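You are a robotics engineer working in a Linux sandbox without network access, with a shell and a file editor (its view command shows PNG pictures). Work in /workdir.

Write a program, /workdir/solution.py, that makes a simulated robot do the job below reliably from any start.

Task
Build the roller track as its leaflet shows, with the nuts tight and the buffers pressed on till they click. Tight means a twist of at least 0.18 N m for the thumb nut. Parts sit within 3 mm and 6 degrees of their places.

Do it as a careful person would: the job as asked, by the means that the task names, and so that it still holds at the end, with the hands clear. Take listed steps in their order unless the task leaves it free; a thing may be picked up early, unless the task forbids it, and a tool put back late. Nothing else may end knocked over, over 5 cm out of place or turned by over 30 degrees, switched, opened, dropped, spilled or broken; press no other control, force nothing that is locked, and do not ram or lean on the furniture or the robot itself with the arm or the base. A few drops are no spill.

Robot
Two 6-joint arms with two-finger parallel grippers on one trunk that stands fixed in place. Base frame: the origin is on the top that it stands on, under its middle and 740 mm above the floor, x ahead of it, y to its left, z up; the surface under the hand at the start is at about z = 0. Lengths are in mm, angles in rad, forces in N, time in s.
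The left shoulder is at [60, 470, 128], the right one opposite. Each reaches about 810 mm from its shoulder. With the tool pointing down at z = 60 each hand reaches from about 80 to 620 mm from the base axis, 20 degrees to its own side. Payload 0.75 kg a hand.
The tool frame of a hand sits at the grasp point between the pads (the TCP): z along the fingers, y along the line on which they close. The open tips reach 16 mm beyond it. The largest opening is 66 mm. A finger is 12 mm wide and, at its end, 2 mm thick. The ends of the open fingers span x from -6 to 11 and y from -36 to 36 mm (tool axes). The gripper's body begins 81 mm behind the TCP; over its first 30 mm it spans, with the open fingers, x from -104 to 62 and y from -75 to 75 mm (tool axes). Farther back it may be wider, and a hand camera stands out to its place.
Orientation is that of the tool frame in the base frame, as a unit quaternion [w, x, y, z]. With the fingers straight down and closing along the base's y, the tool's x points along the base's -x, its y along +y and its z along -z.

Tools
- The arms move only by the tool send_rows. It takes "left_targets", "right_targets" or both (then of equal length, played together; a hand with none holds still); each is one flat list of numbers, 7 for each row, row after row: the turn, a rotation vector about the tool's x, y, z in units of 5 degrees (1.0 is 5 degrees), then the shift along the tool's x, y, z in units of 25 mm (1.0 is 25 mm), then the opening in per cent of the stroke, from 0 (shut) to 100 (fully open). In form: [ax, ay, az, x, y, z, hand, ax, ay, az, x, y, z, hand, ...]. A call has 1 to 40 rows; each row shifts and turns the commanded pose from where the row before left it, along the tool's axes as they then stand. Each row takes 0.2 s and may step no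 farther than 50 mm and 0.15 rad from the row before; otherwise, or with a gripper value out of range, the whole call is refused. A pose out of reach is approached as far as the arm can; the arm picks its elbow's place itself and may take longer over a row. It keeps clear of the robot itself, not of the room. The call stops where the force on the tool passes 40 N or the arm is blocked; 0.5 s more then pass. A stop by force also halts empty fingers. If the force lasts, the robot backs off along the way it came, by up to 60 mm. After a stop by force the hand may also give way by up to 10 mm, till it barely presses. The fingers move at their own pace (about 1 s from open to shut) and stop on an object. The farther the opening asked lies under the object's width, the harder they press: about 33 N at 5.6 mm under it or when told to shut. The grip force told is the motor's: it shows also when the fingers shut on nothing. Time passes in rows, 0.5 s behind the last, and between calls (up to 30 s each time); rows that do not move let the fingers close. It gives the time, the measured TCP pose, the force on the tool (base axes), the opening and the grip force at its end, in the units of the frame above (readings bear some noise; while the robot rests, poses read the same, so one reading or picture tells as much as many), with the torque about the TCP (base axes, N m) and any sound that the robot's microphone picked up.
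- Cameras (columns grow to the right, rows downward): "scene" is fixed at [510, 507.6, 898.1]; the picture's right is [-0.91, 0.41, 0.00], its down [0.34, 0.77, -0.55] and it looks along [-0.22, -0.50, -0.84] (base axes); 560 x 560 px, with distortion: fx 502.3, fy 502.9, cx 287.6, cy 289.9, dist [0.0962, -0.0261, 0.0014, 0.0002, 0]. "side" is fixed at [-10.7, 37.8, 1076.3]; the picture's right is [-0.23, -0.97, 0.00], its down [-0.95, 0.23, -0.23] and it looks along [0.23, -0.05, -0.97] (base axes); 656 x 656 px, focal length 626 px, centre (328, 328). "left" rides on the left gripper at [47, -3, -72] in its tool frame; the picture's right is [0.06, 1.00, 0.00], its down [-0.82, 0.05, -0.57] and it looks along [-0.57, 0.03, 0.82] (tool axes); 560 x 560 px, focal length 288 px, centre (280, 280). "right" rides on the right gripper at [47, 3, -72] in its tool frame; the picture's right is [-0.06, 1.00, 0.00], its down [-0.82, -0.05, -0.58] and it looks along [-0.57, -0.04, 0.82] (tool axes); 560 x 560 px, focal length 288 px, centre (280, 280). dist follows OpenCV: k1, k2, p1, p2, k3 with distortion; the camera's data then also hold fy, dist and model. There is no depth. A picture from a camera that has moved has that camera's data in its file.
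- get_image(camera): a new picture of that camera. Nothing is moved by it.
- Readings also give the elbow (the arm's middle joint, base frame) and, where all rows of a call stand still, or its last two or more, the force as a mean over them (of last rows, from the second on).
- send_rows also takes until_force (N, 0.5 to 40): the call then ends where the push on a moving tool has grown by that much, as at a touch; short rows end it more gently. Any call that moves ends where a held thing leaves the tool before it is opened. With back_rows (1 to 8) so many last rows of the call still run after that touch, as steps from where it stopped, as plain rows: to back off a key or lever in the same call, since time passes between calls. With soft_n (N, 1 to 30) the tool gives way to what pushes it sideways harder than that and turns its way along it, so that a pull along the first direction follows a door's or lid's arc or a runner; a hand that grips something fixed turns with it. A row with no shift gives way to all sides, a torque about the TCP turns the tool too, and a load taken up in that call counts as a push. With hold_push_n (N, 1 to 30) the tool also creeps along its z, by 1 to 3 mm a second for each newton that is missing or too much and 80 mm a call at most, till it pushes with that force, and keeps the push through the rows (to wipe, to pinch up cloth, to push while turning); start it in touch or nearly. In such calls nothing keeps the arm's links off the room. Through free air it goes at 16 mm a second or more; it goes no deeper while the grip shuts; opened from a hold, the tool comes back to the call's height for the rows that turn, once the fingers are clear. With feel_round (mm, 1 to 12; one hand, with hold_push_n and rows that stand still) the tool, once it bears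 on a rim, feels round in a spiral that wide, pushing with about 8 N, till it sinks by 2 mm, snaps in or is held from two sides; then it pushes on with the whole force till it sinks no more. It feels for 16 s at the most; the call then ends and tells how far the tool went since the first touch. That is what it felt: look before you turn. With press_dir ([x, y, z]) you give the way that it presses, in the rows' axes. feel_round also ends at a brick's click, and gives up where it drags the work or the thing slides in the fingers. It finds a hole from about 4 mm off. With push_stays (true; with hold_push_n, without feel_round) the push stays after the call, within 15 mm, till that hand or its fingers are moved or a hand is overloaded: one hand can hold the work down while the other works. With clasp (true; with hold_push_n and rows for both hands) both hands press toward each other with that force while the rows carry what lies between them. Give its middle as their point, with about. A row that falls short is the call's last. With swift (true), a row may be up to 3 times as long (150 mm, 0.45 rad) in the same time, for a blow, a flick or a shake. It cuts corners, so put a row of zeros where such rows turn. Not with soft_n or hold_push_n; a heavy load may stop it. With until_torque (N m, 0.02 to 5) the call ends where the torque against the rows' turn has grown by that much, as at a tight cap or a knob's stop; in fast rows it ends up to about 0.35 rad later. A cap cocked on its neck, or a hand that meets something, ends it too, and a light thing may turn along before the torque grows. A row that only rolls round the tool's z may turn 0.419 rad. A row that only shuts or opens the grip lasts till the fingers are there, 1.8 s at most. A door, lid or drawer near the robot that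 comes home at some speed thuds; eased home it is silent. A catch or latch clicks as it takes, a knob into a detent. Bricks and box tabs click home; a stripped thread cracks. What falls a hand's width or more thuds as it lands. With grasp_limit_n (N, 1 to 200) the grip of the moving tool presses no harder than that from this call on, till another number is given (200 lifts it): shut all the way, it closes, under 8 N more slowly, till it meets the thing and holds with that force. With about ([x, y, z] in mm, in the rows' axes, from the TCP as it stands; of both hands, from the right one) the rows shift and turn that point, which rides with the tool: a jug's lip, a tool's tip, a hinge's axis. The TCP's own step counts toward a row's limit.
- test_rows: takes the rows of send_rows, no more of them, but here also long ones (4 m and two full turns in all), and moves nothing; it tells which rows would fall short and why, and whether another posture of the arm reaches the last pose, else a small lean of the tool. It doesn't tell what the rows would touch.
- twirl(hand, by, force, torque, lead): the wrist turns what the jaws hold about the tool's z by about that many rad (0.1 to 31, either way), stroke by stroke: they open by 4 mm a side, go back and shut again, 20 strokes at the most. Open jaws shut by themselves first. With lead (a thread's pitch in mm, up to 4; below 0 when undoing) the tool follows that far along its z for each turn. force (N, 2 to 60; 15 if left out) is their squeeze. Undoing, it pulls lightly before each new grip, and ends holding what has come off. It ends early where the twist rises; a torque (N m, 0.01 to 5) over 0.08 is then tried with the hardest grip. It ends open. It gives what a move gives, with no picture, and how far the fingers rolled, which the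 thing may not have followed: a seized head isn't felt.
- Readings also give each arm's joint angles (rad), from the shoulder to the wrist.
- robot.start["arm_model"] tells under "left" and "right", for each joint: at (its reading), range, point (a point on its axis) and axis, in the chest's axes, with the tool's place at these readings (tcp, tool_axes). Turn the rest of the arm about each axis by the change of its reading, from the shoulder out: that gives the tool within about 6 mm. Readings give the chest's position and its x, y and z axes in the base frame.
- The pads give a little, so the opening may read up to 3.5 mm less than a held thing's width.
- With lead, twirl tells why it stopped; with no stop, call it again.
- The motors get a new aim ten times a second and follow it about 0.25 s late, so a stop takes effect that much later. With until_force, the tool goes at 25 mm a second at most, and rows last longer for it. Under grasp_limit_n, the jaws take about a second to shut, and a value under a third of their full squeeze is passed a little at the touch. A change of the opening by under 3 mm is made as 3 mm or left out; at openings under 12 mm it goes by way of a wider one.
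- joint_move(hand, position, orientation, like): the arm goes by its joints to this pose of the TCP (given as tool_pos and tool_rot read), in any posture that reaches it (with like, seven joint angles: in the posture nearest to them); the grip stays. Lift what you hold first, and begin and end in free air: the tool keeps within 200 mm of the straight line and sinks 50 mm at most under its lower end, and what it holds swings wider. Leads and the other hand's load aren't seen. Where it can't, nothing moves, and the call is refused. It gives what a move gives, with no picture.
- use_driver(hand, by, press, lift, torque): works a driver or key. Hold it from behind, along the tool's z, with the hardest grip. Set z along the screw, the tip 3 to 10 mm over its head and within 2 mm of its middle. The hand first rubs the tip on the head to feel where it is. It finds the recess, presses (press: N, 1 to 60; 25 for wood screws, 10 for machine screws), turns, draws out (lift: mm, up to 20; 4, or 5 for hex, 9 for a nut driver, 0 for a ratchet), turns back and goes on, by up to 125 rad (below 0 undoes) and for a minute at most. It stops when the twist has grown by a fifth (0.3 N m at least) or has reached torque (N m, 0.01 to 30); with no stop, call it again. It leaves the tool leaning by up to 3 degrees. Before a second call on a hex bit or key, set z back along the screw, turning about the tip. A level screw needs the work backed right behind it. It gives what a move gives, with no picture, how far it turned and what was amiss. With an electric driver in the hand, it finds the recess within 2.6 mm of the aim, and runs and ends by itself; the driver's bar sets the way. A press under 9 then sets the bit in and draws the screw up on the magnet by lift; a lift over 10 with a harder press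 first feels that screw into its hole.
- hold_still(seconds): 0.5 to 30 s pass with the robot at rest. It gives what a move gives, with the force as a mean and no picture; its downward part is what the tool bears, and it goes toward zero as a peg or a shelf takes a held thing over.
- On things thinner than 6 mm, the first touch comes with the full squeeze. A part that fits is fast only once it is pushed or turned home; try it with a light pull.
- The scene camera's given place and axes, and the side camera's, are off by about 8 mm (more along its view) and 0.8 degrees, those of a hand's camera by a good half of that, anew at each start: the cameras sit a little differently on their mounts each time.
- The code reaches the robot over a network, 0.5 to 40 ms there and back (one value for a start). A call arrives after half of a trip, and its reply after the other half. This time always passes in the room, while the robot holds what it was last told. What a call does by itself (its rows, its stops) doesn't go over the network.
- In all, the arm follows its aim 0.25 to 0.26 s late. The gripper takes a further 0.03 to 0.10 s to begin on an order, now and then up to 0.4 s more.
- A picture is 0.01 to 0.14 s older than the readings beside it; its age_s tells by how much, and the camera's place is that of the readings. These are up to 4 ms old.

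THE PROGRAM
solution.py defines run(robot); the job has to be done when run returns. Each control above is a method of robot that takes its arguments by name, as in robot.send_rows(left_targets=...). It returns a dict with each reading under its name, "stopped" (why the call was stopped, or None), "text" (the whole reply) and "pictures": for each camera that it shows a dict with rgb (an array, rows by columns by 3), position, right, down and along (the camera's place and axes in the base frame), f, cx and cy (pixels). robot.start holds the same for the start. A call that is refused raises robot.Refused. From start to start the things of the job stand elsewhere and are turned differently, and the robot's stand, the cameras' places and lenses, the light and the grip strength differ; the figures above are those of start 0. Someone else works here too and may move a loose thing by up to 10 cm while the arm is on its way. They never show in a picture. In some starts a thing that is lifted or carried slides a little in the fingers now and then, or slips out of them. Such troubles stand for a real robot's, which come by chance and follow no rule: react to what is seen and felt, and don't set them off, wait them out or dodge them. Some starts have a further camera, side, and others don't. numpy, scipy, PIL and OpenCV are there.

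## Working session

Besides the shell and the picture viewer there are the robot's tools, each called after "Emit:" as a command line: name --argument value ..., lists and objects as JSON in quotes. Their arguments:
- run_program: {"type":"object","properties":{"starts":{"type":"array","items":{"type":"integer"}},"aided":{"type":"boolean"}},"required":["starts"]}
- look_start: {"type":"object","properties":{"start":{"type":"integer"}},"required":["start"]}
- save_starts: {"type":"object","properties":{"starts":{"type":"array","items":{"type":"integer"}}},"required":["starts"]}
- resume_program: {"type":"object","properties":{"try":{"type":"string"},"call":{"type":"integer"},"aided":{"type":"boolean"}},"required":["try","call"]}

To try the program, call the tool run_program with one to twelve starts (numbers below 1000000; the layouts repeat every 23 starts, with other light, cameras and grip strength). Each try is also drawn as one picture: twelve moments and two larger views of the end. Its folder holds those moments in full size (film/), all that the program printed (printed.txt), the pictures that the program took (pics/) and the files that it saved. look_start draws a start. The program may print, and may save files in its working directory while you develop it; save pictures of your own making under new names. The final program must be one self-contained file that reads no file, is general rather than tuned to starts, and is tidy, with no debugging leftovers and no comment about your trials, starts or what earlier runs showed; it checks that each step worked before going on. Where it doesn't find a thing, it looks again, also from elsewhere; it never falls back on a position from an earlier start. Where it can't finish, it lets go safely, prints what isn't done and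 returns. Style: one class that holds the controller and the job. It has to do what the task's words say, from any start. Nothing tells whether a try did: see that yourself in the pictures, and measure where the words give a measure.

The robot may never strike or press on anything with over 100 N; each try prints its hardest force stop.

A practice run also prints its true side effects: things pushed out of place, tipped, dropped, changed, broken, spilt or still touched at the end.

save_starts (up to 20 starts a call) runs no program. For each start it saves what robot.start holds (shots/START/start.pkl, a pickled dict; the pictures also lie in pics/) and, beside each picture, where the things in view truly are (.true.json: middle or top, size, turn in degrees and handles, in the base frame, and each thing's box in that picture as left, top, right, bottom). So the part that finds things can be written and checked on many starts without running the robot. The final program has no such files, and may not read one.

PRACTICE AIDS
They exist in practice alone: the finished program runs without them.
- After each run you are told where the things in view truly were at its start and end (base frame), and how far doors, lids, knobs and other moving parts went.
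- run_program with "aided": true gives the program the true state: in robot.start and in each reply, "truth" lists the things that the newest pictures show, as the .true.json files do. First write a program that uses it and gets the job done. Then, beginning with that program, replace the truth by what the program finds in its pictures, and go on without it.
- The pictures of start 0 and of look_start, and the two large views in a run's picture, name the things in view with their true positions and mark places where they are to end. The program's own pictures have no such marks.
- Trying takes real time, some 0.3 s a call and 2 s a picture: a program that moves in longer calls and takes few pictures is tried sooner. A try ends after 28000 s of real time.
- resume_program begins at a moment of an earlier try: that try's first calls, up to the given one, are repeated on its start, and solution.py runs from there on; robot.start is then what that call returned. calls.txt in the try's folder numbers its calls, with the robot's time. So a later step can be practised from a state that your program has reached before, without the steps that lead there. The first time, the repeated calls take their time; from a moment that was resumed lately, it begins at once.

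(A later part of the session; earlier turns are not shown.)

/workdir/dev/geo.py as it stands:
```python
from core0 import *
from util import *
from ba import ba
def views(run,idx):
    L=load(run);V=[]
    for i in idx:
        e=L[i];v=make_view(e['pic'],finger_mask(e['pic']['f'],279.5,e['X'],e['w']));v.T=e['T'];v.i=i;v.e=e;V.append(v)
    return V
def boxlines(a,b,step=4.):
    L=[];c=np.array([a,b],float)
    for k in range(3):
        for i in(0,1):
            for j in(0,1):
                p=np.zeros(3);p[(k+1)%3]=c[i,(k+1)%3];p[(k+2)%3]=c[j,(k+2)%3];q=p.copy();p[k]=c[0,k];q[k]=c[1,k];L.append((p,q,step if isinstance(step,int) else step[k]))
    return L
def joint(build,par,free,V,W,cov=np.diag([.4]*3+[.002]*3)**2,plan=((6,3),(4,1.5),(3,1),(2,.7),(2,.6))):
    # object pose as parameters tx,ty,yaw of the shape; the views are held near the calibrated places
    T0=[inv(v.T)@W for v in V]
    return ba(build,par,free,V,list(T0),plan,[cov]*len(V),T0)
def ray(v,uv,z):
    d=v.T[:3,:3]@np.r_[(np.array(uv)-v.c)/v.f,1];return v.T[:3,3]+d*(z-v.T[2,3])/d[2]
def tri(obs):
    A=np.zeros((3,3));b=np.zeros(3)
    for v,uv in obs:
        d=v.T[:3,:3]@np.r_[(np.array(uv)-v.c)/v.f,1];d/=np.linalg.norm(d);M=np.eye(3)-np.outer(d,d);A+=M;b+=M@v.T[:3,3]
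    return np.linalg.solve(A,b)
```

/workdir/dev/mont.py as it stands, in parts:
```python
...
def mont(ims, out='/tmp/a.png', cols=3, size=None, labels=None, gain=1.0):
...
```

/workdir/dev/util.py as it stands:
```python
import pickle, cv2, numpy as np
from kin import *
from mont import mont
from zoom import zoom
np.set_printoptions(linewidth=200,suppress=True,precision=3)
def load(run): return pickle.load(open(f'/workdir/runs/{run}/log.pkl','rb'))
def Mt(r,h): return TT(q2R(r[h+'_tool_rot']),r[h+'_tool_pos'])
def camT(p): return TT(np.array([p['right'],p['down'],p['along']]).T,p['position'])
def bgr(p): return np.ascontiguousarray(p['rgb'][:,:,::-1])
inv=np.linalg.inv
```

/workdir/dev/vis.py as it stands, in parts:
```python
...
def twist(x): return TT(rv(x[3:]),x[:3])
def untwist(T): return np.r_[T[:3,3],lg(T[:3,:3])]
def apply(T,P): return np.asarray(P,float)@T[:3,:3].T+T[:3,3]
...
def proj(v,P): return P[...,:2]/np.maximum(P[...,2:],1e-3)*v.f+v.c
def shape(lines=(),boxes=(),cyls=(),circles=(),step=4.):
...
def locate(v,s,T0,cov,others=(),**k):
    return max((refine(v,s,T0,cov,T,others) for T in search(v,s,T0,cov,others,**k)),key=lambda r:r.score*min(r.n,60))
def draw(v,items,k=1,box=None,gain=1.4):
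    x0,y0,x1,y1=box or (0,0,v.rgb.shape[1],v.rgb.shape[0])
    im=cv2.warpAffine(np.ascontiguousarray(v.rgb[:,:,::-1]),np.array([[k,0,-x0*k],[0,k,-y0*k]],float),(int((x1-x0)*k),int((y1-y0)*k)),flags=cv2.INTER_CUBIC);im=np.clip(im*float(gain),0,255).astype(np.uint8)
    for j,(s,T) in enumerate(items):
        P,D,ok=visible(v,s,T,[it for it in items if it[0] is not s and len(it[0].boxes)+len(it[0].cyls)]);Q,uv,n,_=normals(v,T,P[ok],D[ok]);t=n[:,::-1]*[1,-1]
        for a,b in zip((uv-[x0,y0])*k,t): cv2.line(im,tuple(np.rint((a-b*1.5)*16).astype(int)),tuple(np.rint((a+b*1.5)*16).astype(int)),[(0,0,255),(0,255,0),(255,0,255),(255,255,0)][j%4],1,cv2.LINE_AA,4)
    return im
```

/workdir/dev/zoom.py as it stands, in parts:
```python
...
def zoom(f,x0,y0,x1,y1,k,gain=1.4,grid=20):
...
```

View /tmp/a.png

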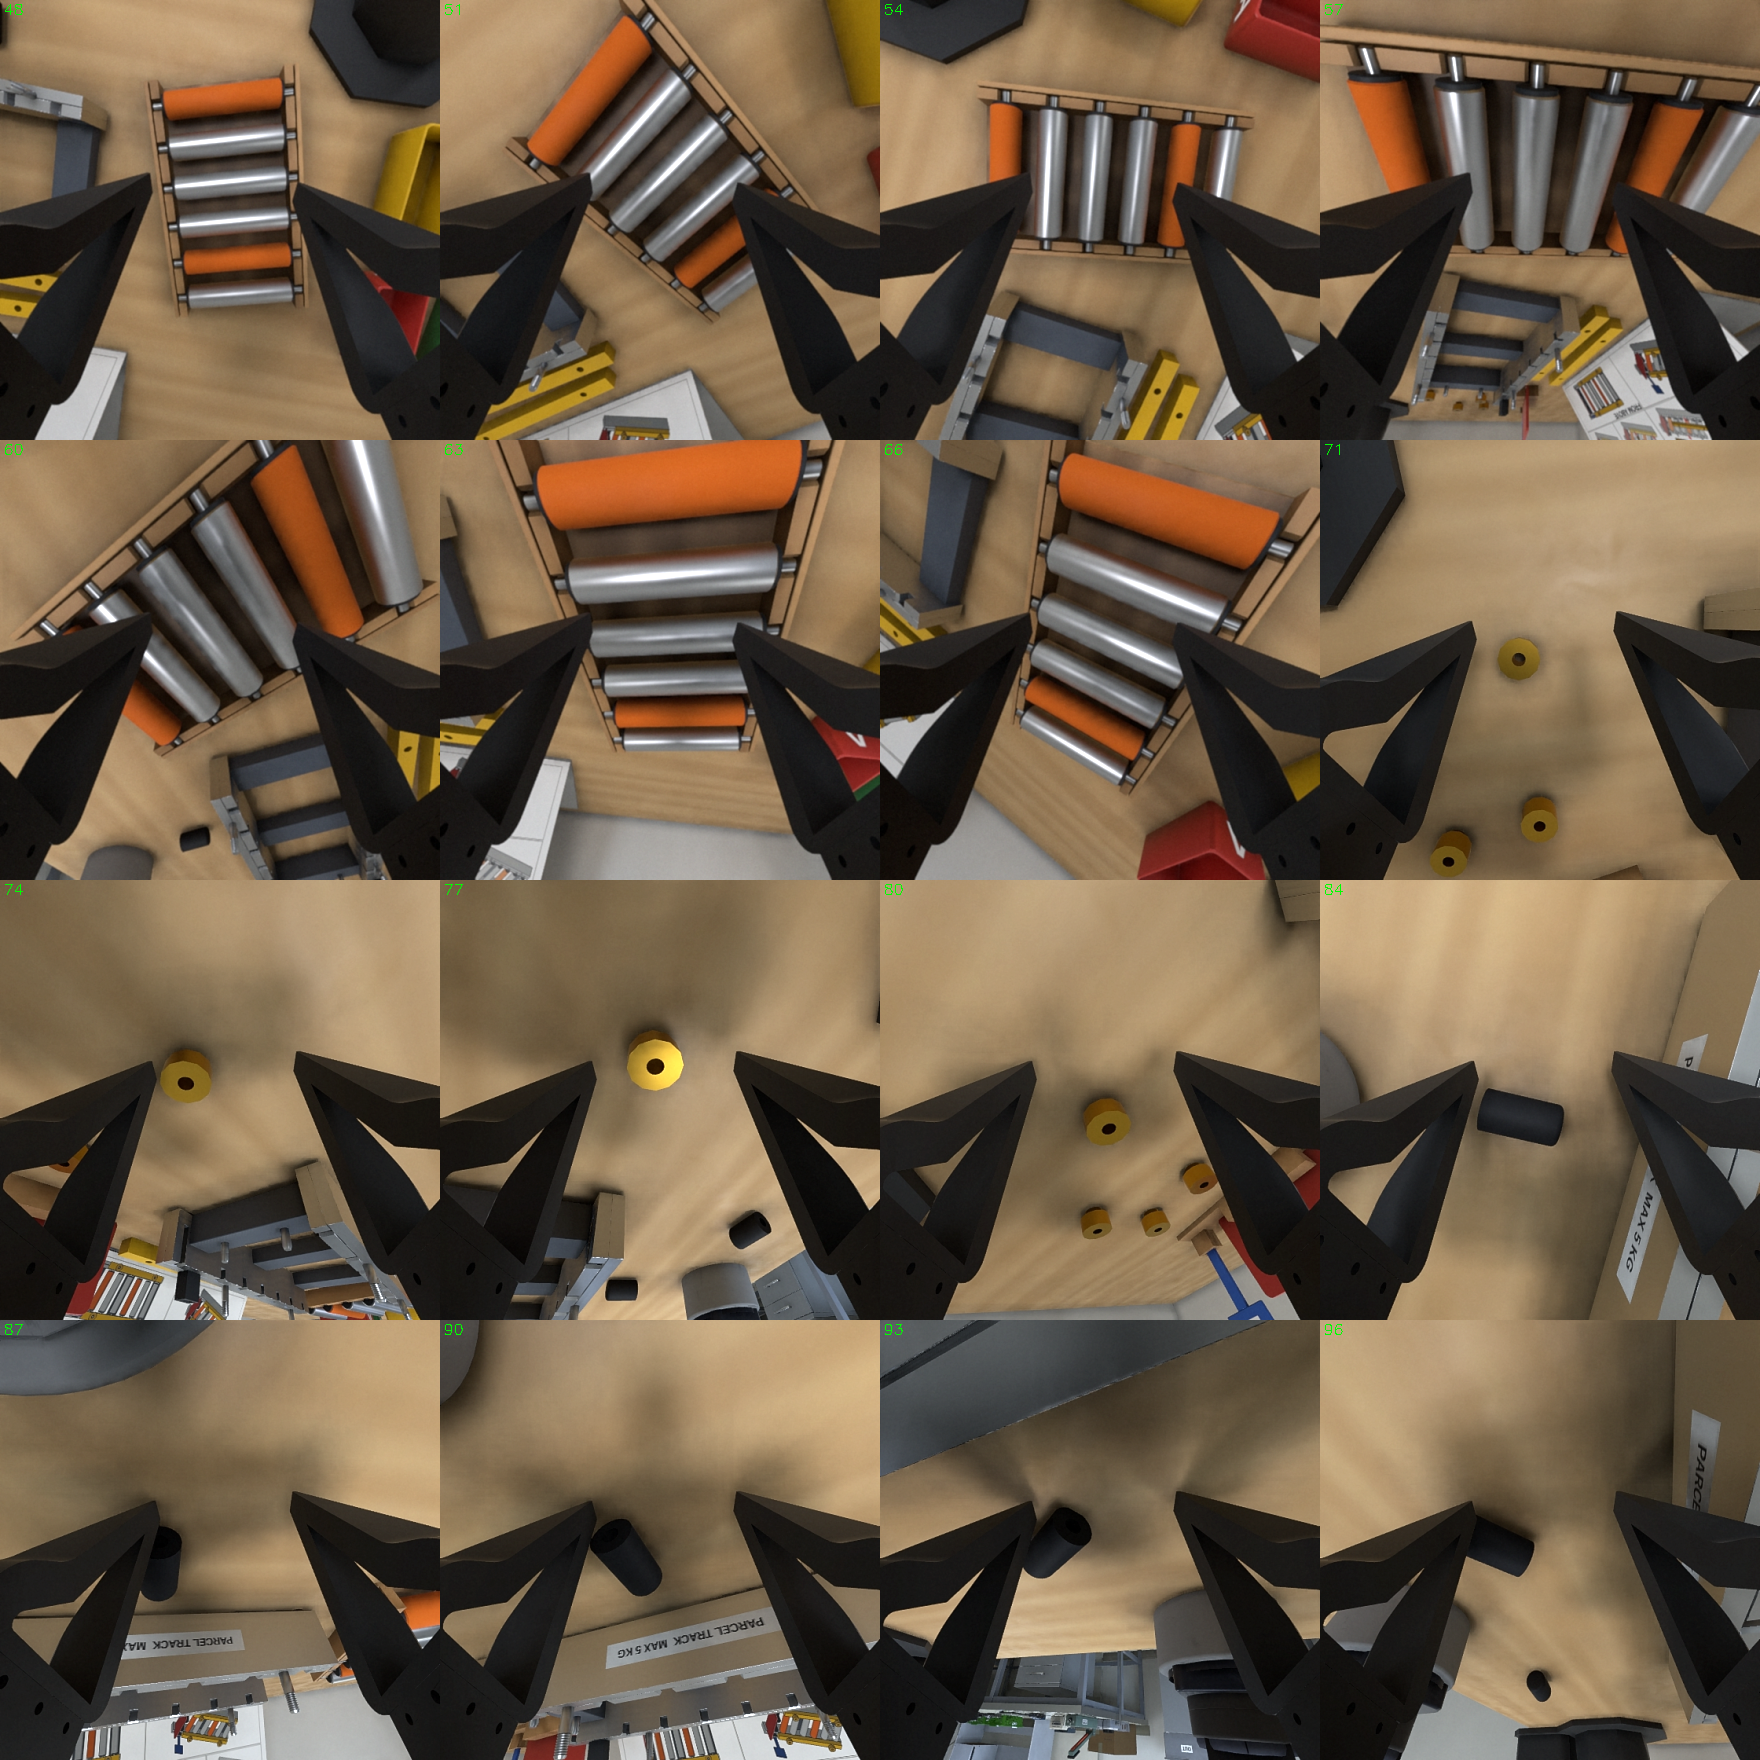

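```bash
cd /workdir/dev; cat > g4.py <<'E'
from geo import *
V=views('006_start0',[48,51,54,57,60,63,66])
for v in V: v.T[2,3]+=3.1
def tray(p):
    p=NS(**p);Cy=[];Ci=[];L=[];B=[]
    for i in range(6):
        x=(i-2.5)*p.p;r=p.ro if i in(0,4) else p.r
        Cy.append((1,np.array([x,0,p.z]),r,p.l,20))
        for s in(1,-1):
            Cy.append((1,np.array([x,s*(p.l+p.e)/2,p.z]),p.a,(p.e-p.l)/2,3));Ci+=[(1,(x,s*p.l,p.z),r,16),(1,(x,s*p.e,p.z),p.a,8)]
    for s in(1,-1):
        L+=boxlines((-p.X,s*p.y1,0),(p.X,s*p.y2,p.h),(30,1,3));B+=[((-p.X,s*p.y1,0),(p.X,s*p.y2,p.h))]
        for i in range(5):
            x=(i-2)*p.p;L+=boxlines((x-p.t,s*p.y0,p.b),(x+p.t,s*p.y3,p.h2),(5,2,2));B+=[((x-p.t,s*p.y0,0),(x+p.t,s*p.y3,p.h2))]
    return shape(L,B,Cy,Ci)
par=dict(p=44,r=13,ro=13.5,z=22,l=62,e=74.5,a=4,X=130,y1=76,y2=82,h=27,t=17,y0=66,y3=75,h2=26,b=6)
W=TT(Rz(np.radians(13.5)),[296,311.5,0]);cov=np.diag([3,3,1,.005,.005,.02])**2
def rollers(p):
    S=tray(p);n=12*24;S.P=S.P[-n:];S.D=S.D[-n:];return S
Ts=[locate(v,rollers(par),inv(v.T)@W,cov) for v in V]
for v,r in zip(V,Ts): print(v.i,round(r.score,2),r.n,(untwist(inv(W)@v.T@r.T)*[1,1,1,57,57,57]).round(1))
W=W@twist(np.median([untwist(inv(W)@v.T@r.T) for v,r in zip(V,Ts)],0)*[1,1,0,0,0,1])
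par,Ts=joint(rollers,par,'p r ro z l e a'.split(),V,W)
par,Ts=joint(tray,par,list(par),V,W)
mont([draw(V[k],[(tray(par),Ts[k])],2.5,b) for k,b in((3,(0,0,360,260)),(5,(200,0,560,260)),(1,(60,0,420,260)),(6,(200,0,560,260)))],cols=2)
E
python g4.py
```

```text
48 0.69 437 [ 2.6 -3.3  0.4  0.   0.5  0.2]
51 0.59 349 [2.8 0.3 0.8 0.2 0.6 0. ]
54 0.67 367 [ 2.4 -3.4 -0.3  0.2  0.5  0.1]
57 0.61 352 [2.9 0.3 0.6 0.4 0.3 0.1]
60 0.59 317 [ 3.2 -0.2 -0.  -0.3  0.  -0.2]
63 0.49 351 [ 1.3 -1.2  0.5  0.  -0.5  0.2]
66 0.57 387 [2.2 0.1 1.8 0.1 0.5 0.1]
6 3 rms 2.162 hit 0.592 min 0.54
4 1.5 rms 1.07 hit 0.697 min 0.62
3 1 rms 0.711 hit 0.731 min 0.65
2 0.7 rms 0.505 hit 0.745 min 0.66
2 0.6 rms 0.402 hit 0.759 min 0.68
{'p': 44.19, 'r': 14.14, 'ro': 14.09, 'z': 21.27, 'l': 61.1, 'e': 75.28, 'a': 3.87, 'X': 130.0, 'y1': 76.0, 'y2': 82.0, 'h': 27.0, 't': 17.0, 'y0': 66.0, 'y3': 75.0, 'h2': 26.0, 'b': 6.0}
6 3 rms 2.125 hit 0.596 min 0.58
4 1.5 rms 1.181 hit 0.649 min 0.61
3 1 rms 0.828 hit 0.681 min 0.63
2 0.7 rms 0.515 hit 0.732 min 0.67
2 0.6 rms 0.414 hit 0.744 min 0.69
{'p': 44.19, 'r': 14.15, 'ro': 14.1, 'z': 21.45, 'l': 62.25, 'e': 74.82, 'a': 2.76, 'X': 127.21, 'y1': 75.51, 'y2': 80.02, 'h': 27.49, 't': 17.87, 'y0': 64.82, 'y3': 73.93, 'h2': 27.47, 'b': 6.41}
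```

View /tmp/a.png

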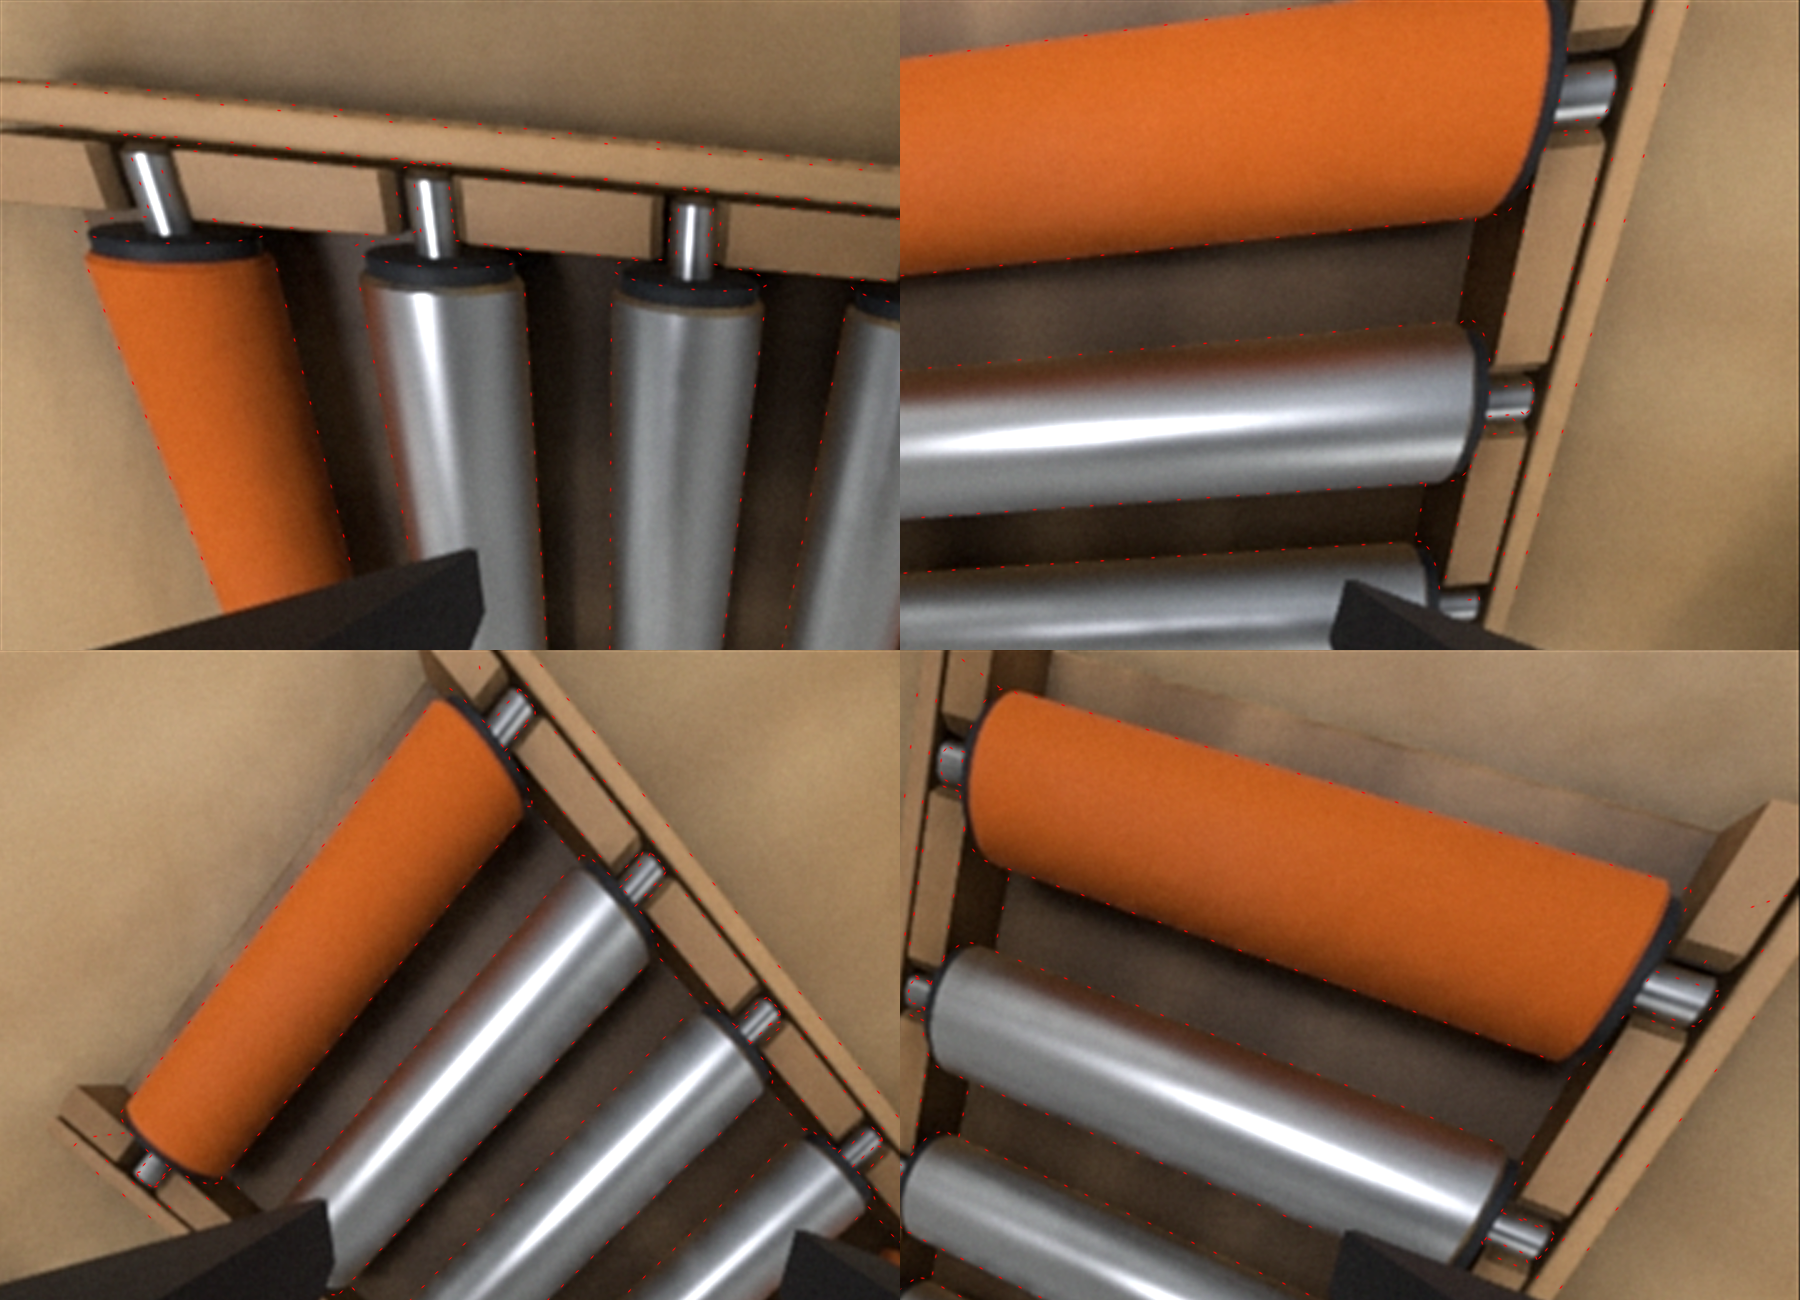

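```bash
cd /workdir/dev; cat > g5.py <<'E'
from geo import *
V=views('006_start0',[48,51,54,57,60,63,66])
for v in V: v.T[2,3]+=3.1
def tray(p):
    p=NS(**p);Cy=[];Ci=[];L=[];B=[]
    for i in range(6):
        x=(i-2.5)*p.p;r=p.r
        Cy.append((1,np.array([x,0,p.z]),r,p.l,20));Cy.append((1,np.array([x,0,p.z]),p.rc,p.lc,0))
        for s in(1,-1):
            Cy.append((1,np.array([x,s*(p.lc+p.e)/2,p.z]),p.a,(p.e-p.lc)/2,3));Ci+=[(1,(x,s*p.l,p.z),r-.2,16),(1,(x,s*p.lc,p.z),p.rc,16),(1,(x,s*p.e,p.z),p.a,8)]
    for s in(1,-1):
        L+=[((-p.X,s*y,p.h),(p.X,s*y,p.h),30) for y in(p.y1,p.y2)]+[((t*p.X,s*p.y0,p.h2),(t*p.X,s*p.y2,p.h2),4) for t in(1,-1)];B+=[((-p.X,s*p.y1,0),(p.X,s*p.y2,p.h))]
        for i in range(5):
            x=(i-2)*p.p;c=[(x-p.t,s*p.y0,p.h2),(x+p.t,s*p.y0,p.h2),(x+p.t,s*p.y3,p.h2),(x-p.t,s*p.y3,p.h2)];L+=[(c[k],c[k-1],(2,6)[k%2]) for k in range(4)];B+=[((x-p.t,s*p.y0,0),(x+p.t,s*p.y3,p.h2))]
    return shape(L,B,Cy,Ci)
par=dict(p=44,r=14,z=22,l=60,lc=63,rc=12.7,e=74.5,a=4,X=138,y1=75.7,y2=80.5,h=28,t=16.5,y0=65,y3=74,h2=28)
W=TT(Rz(np.radians(13.6)),[296,311.5,0])@twist([2.6,0,0,0,0,0])
par,Ts=joint(tray,par,list(par),V,W,plan=((4,2),(3,1),(2,.7),(2,.6)))
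ims=[draw(V[k],[(tray(par),Ts[k])],2.5,b) for k,b in((3,(0,0,240,200)),(1,(60,40,300,240)))]
V=views('006_start0',[71,74,77,80])
for v in V: v.T[2,3]+=3.1
def nut(p):
    p=NS(**p);return shape([],[],[(2,np.array([0,0,p.h/2]),p.r,p.h/2,4)],[(2,(0,0,p.h),p.r,24),(2,(0,0,0),p.r,24),(2,(0,0,p.h),p.i,12)])
par=dict(h=18,r=13.3,i=4.3);W=TT(np.eye(3),[213,-312,0]);cov=np.diag([3,3,1,.003,.003,.001])**2
Ts=[locate(v,nut(par),inv(v.T)@W,cov) for v in V]
for v,r in zip(V,Ts): print(v.i,round(r.score,2),r.n,(untwist(inv(W)@v.T@r.T)*[1,1,1,57,57,57]).round(1))
W=W@twist(np.median([untwist(inv(W)@v.T@r.T) for v,r in zip(V,Ts)],0)*[1,1,0,0,0,0])
par,Ts=joint(nut,par,list(par),V,W)
def around(v,T,items,r=45,k=5.5,gain=1.4):
    u=proj(v,T[:3,3]).round().astype(int);return draw(v,items,k,(u[0]-r,u[1]-r,u[0]+r,u[1]+r),gain)
ims+=[around(V[k],Ts[k]@twist([0,0,9,0,0,0]),[(nut(par),Ts[k])]) for k in(1,2)]
V=views('006_start0',[84,87,90,93])
for v in V: v.T[2,3]+=3.1
def buf(p):
    p=NS(**p);return shape([],[],[(2,np.array([0,0,(p.b+p.a)/2]),p.r,(p.b-p.a)/2,10)],[(2,(0,0,p.a),p.r,24),(2,(0,0,p.b),p.r2,24),(2,(0,0,p.a),p.i,12)])
par=dict(a=-20,b=20,r=11,r2=9.5,i=4)
for yaw in(-73,107):
    W=TT(Rz(np.radians(yaw))@Ry(np.pi/2),[137,22,11]);cov=np.diag([1,3,3,.05,.003,.001])**2
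    Ts=[locate(v,buf(par),inv(v.T)@W,cov) for v in V]
    for v,r in zip(V,Ts): print(v.i,round(r.score,2),r.n,(untwist(inv(W)@v.T@r.T)*[1,1,1,57,57,57]).round(1))
    W=W@twist(np.median([untwist(inv(W)@v.T@r.T) for v,r in zip(V,Ts)],0))
    p,Ts=joint(buf,par,list(par),V,W)
ims+=[around(V[k],Ts[k],[],62,4,3) for k in(0,2,3)]+[around(V[3],Ts[3],[(buf(p),Ts[3])],62,4,3)]
mont(ims,cols=4,size=480)
E
python g5.py
```

```text
4 2 rms 1.373 hit 0.67 min 0.64
3 1 rms 0.716 hit 0.742 min 0.68
2 0.7 rms 0.458 hit 0.773 min 0.73
2 0.6 rms 0.389 hit 0.786 min 0.73
{'p': 43.91, 'r': 14.04, 'z': 22.48, 'l': 59.38, 'lc': 62.79, 'rc': 12.16, 'e': 76.27, 'a': 3.61, 'X': 139.88, 'y1': 76.18, 'y2': 80.69, 'h': 26.09, 't': 16.04, 'y0': 65.33, 'y3': 76.16, 'h2': 26.24}
71 0.88 45 [ 2.6 -1.8 -0.7 -0.  -0.  -0. ]
74 0.8 56 [ 3.  -1.6 -0.7 -0.  -0.  -0. ]
77 0.84 55 [ 2.2 -1.5 -0.6 -0.   0.   0. ]
80 0.8 57 [ 3.  -2.  -0.7 -0.   0.  -0. ]
6 3 rms 1.513 hit 0.786 min 0.74
4 1.5 rms 0.807 hit 0.81 min 0.77
3 1 rms 0.537 hit 0.833 min 0.8
2 0.7 rms 0.377 hit 0.836 min 0.8
2 0.6 rms 0.322 hit 0.838 min 0.8
{'h': 17.64, 'r': 13.21, 'i': 4.22}
84 0.34 51 [ 0.  -3.4  9.   7.2 -0.  -0. ]
87 0.38 41 [-0.2 -2.   7.8 -1.8  0.   0. ]
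90 0.39 54 [ 0.7 -1.5  7.4  2.4 -0.  -0. ]
93 0.18 37 [ 1.4  8.5  5.   3.7 -0.  -0. ]
6 3 rms 2.706 hit 0.203 min 0.07
4 1.5 rms 1.536 hit 0.235 min 0.07
3 1 rms 1.022 hit 0.263 min 0.08
2 0.7 rms 0.672 hit 0.284 min 0.08
2 0.6 rms 0.602 hit 0.283 min 0.07
{'a': -19.49, 'b': 20.0, 'r': 11.06, 'r2': 9.5, 'i': 3.56}
84 0.27 53 [ -0.2  -8.  -10.4   2.6   0.    0. ]
87 0.39 29 [ 0.4  5.  -6.   2.3 -0.  -0. ]
90 0.27 53 [-0.3 -2.9 -6.   2.9  0.  -0. ]
93 0.09 35 [ 0.8 -8.6 -1.1  1.2  0.  -0. ]
6 3 rms 2.702 hit 0.144 min 0.07
4 1.5 rms 1.392 hit 0.182 min 0.09
3 1 rms 0.94 hit 0.199 min 0.11
2 0.7 rms 0.683 hit 0.194 min 0.1
2 0.6 rms 0.569 hit 0.193 min 0.09
{'a': -21.02, 'b': 19.35, 'r': 11.09, 'r2': 8.14, 'i': 4.0}
```

View /tmp/a.png

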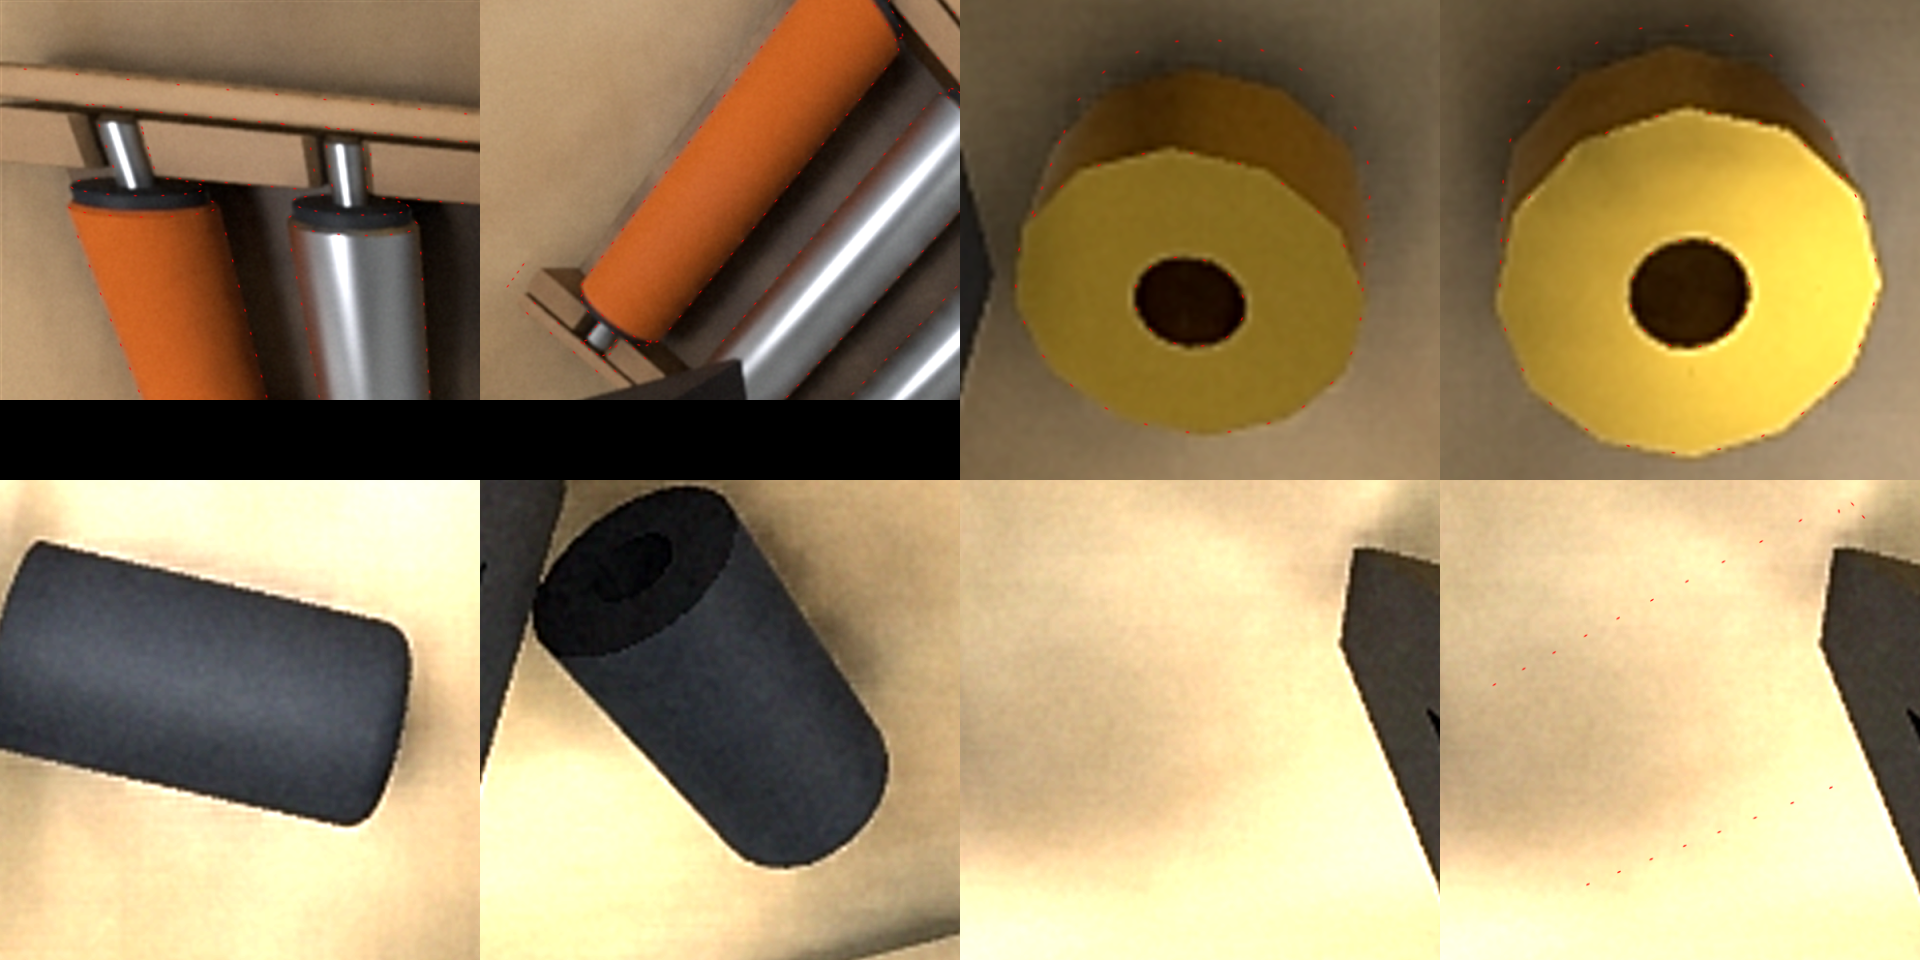

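```bash
cd /workdir/dev; cat > g6.py <<'E'
from geo import *
def around(v,T,items,r=45,k=5.5,gain=1.4):
    u=proj(v,T[:3,3]).round().astype(int);return draw(v,items,k,(u[0]-r,u[1]-r,u[0]+r,u[1]+r),gain)
V=views('007_start1',[64,67,70,73,76,107,104,114])
for v in V: v.T[2,3]+=3.1
def buf(p):
    p=NS(**p);return shape([],[],[(2,np.array([0,0,(p.b-3+p.a)/2]),p.r,(p.b-3-p.a)/2,10),(2,np.array([0,0,p.b-1.5]),p.r2,1.5,0)],[(2,(0,0,p.a),p.r,24),(2,(0,0,p.b-p.c),p.r2,24)])
par=dict(a=-20,b=20,r=11,r2=10,c=.7)
ims=[]
for yaw in(29,209):
    W=TT(Rz(np.radians(yaw))@Ry(np.pi/2),[367,-146,11]);cov=np.diag([1,3,3,.05,.003,.001])**2
    Ts=[locate(v,buf(par),inv(v.T)@W,cov) for v in V]
    for v,r in zip(V,Ts): print(v.i,round(r.score,2),r.n,(untwist(inv(W)@v.T@r.T)*[1,1,1,57,57,57]).round(1))
    W=W@twist(np.median([untwist(inv(W)@v.T@r.T) for v,r in zip(V,Ts)],0))
    p,Ts=joint(buf,par,['a','b','r','r2'],V,W)
    ims+=[around(V[k],Ts[k],[(buf(p),Ts[k])],50,4.8,2.5) for k in(1,2,3,4)]
mont(ims,cols=4,size=480)
V=views('007_start1',[49,52,55,58])
ims=[]
for v in V:
    O=v.e['other'];im=zoom(bgr(v.e['pic']),180,280,380,530,2.4,3,0)
    T=inv(v.T)@O
    for z in range(-200,21,20):
        for a in range(-120,121,20):
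            P=[a,0,z] if v.i in(49,58) else [0,a,z]
            u=(proj(v,apply(T,P))-[180,280])*2.4+1.2;cv2.circle(im,tuple(u.round().astype(int)),2 if a%100 or z%100 else 4,(0,0,255) if a>=0 else(255,0,0),-1)
    ims.append(im)
mont(ims,cols=4,out='/tmp/b.png')
E
python g6.py
```

```text
64 0.39 40 [ 0.1  8.8 -9.4 -5.1 -0.  -0. ]
67 0.3 55 [-0.6 -8.5 10.   1.9  0.   0. ]
70 0.34 42 [ 0.1 -6.7 -7.  -4.7 -0.   0. ]
73 0.34 54 [-0.3 -8.   8.7 -5.2 -0.  -0. ]
76 0.32 54 [-0.  10.6  6.9 -5.3  0.  -0. ]
107 0 0 [ 0. -0.  0. -0. -0.  0.]
104 0 0 [ 0.  0.  0. -0.  0.  0.]
114 0.43 52 [-0.1 10.5  8.2 -2.3 -0.  -0. ]Traceback (most recent call last):
  File "/workdir/dev/g6.py", line 15, in <module>
    p,Ts=joint(buf,par,['a','b','r','r2'],V,W)
         ~~~~~^^^^^^^^^^^^^^^^^^^^^^^^^^^^^^^^
  File "/workdir/dev/geo.py", line 19, in joint
    return ba(build,par,free,V,list(T0),plan,[cov]*len(V),T0)
  File "/workdir/dev/ba.py", line 8, in ba
    Q,uv,n,_=normals(v,T,P[ok],D[ok]);off,w=edges(v,uv,n,reach);J=jac(v,T,P[ok],Q,n)
                                            ~~~~~^^^^^^^^^^^^^^
  File "/workdir/dev/vis.py", line 65, in edges
    pr=sum(sample(v.lin,g+t*k) for k in(-1,0,1))/3
       ~~~^^^^^^^^^^^^^^^^^^^^^^^^^^^^^^^^^^^^^^
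  File "/workdir/dev/vis.py", line 65, in <genexpr>
    pr=sum(sample(v.lin,g+t*k) for k in(-1,0,1))/3
           ~~~~~~^^^^^^^^^^^^^
  File "/workdir/dev/vis.py", line 62, in sample
    uv=uv.astype(np.float32); return cv2.remap(img,uv[...,0],uv[...,1],cv2.INTER_LINEAR,borderMode=cv2.BORDER_REPLICATE)
                                     ~~~~~~~~~^^^^^^^^^^^^^^^^^^^^^^^^^^^^^^^^^^^^^^^^^^^^^^^^^^^^^^^^^^^^^^^^^^^^^^^^^^
cv2.error: OpenCV(4.12.0) /io/opencv/modules/imgproc/src/imgwarp.cpp:1703: error: (-215:Assertion failed) !_map1.empty() in function 'remap'
```

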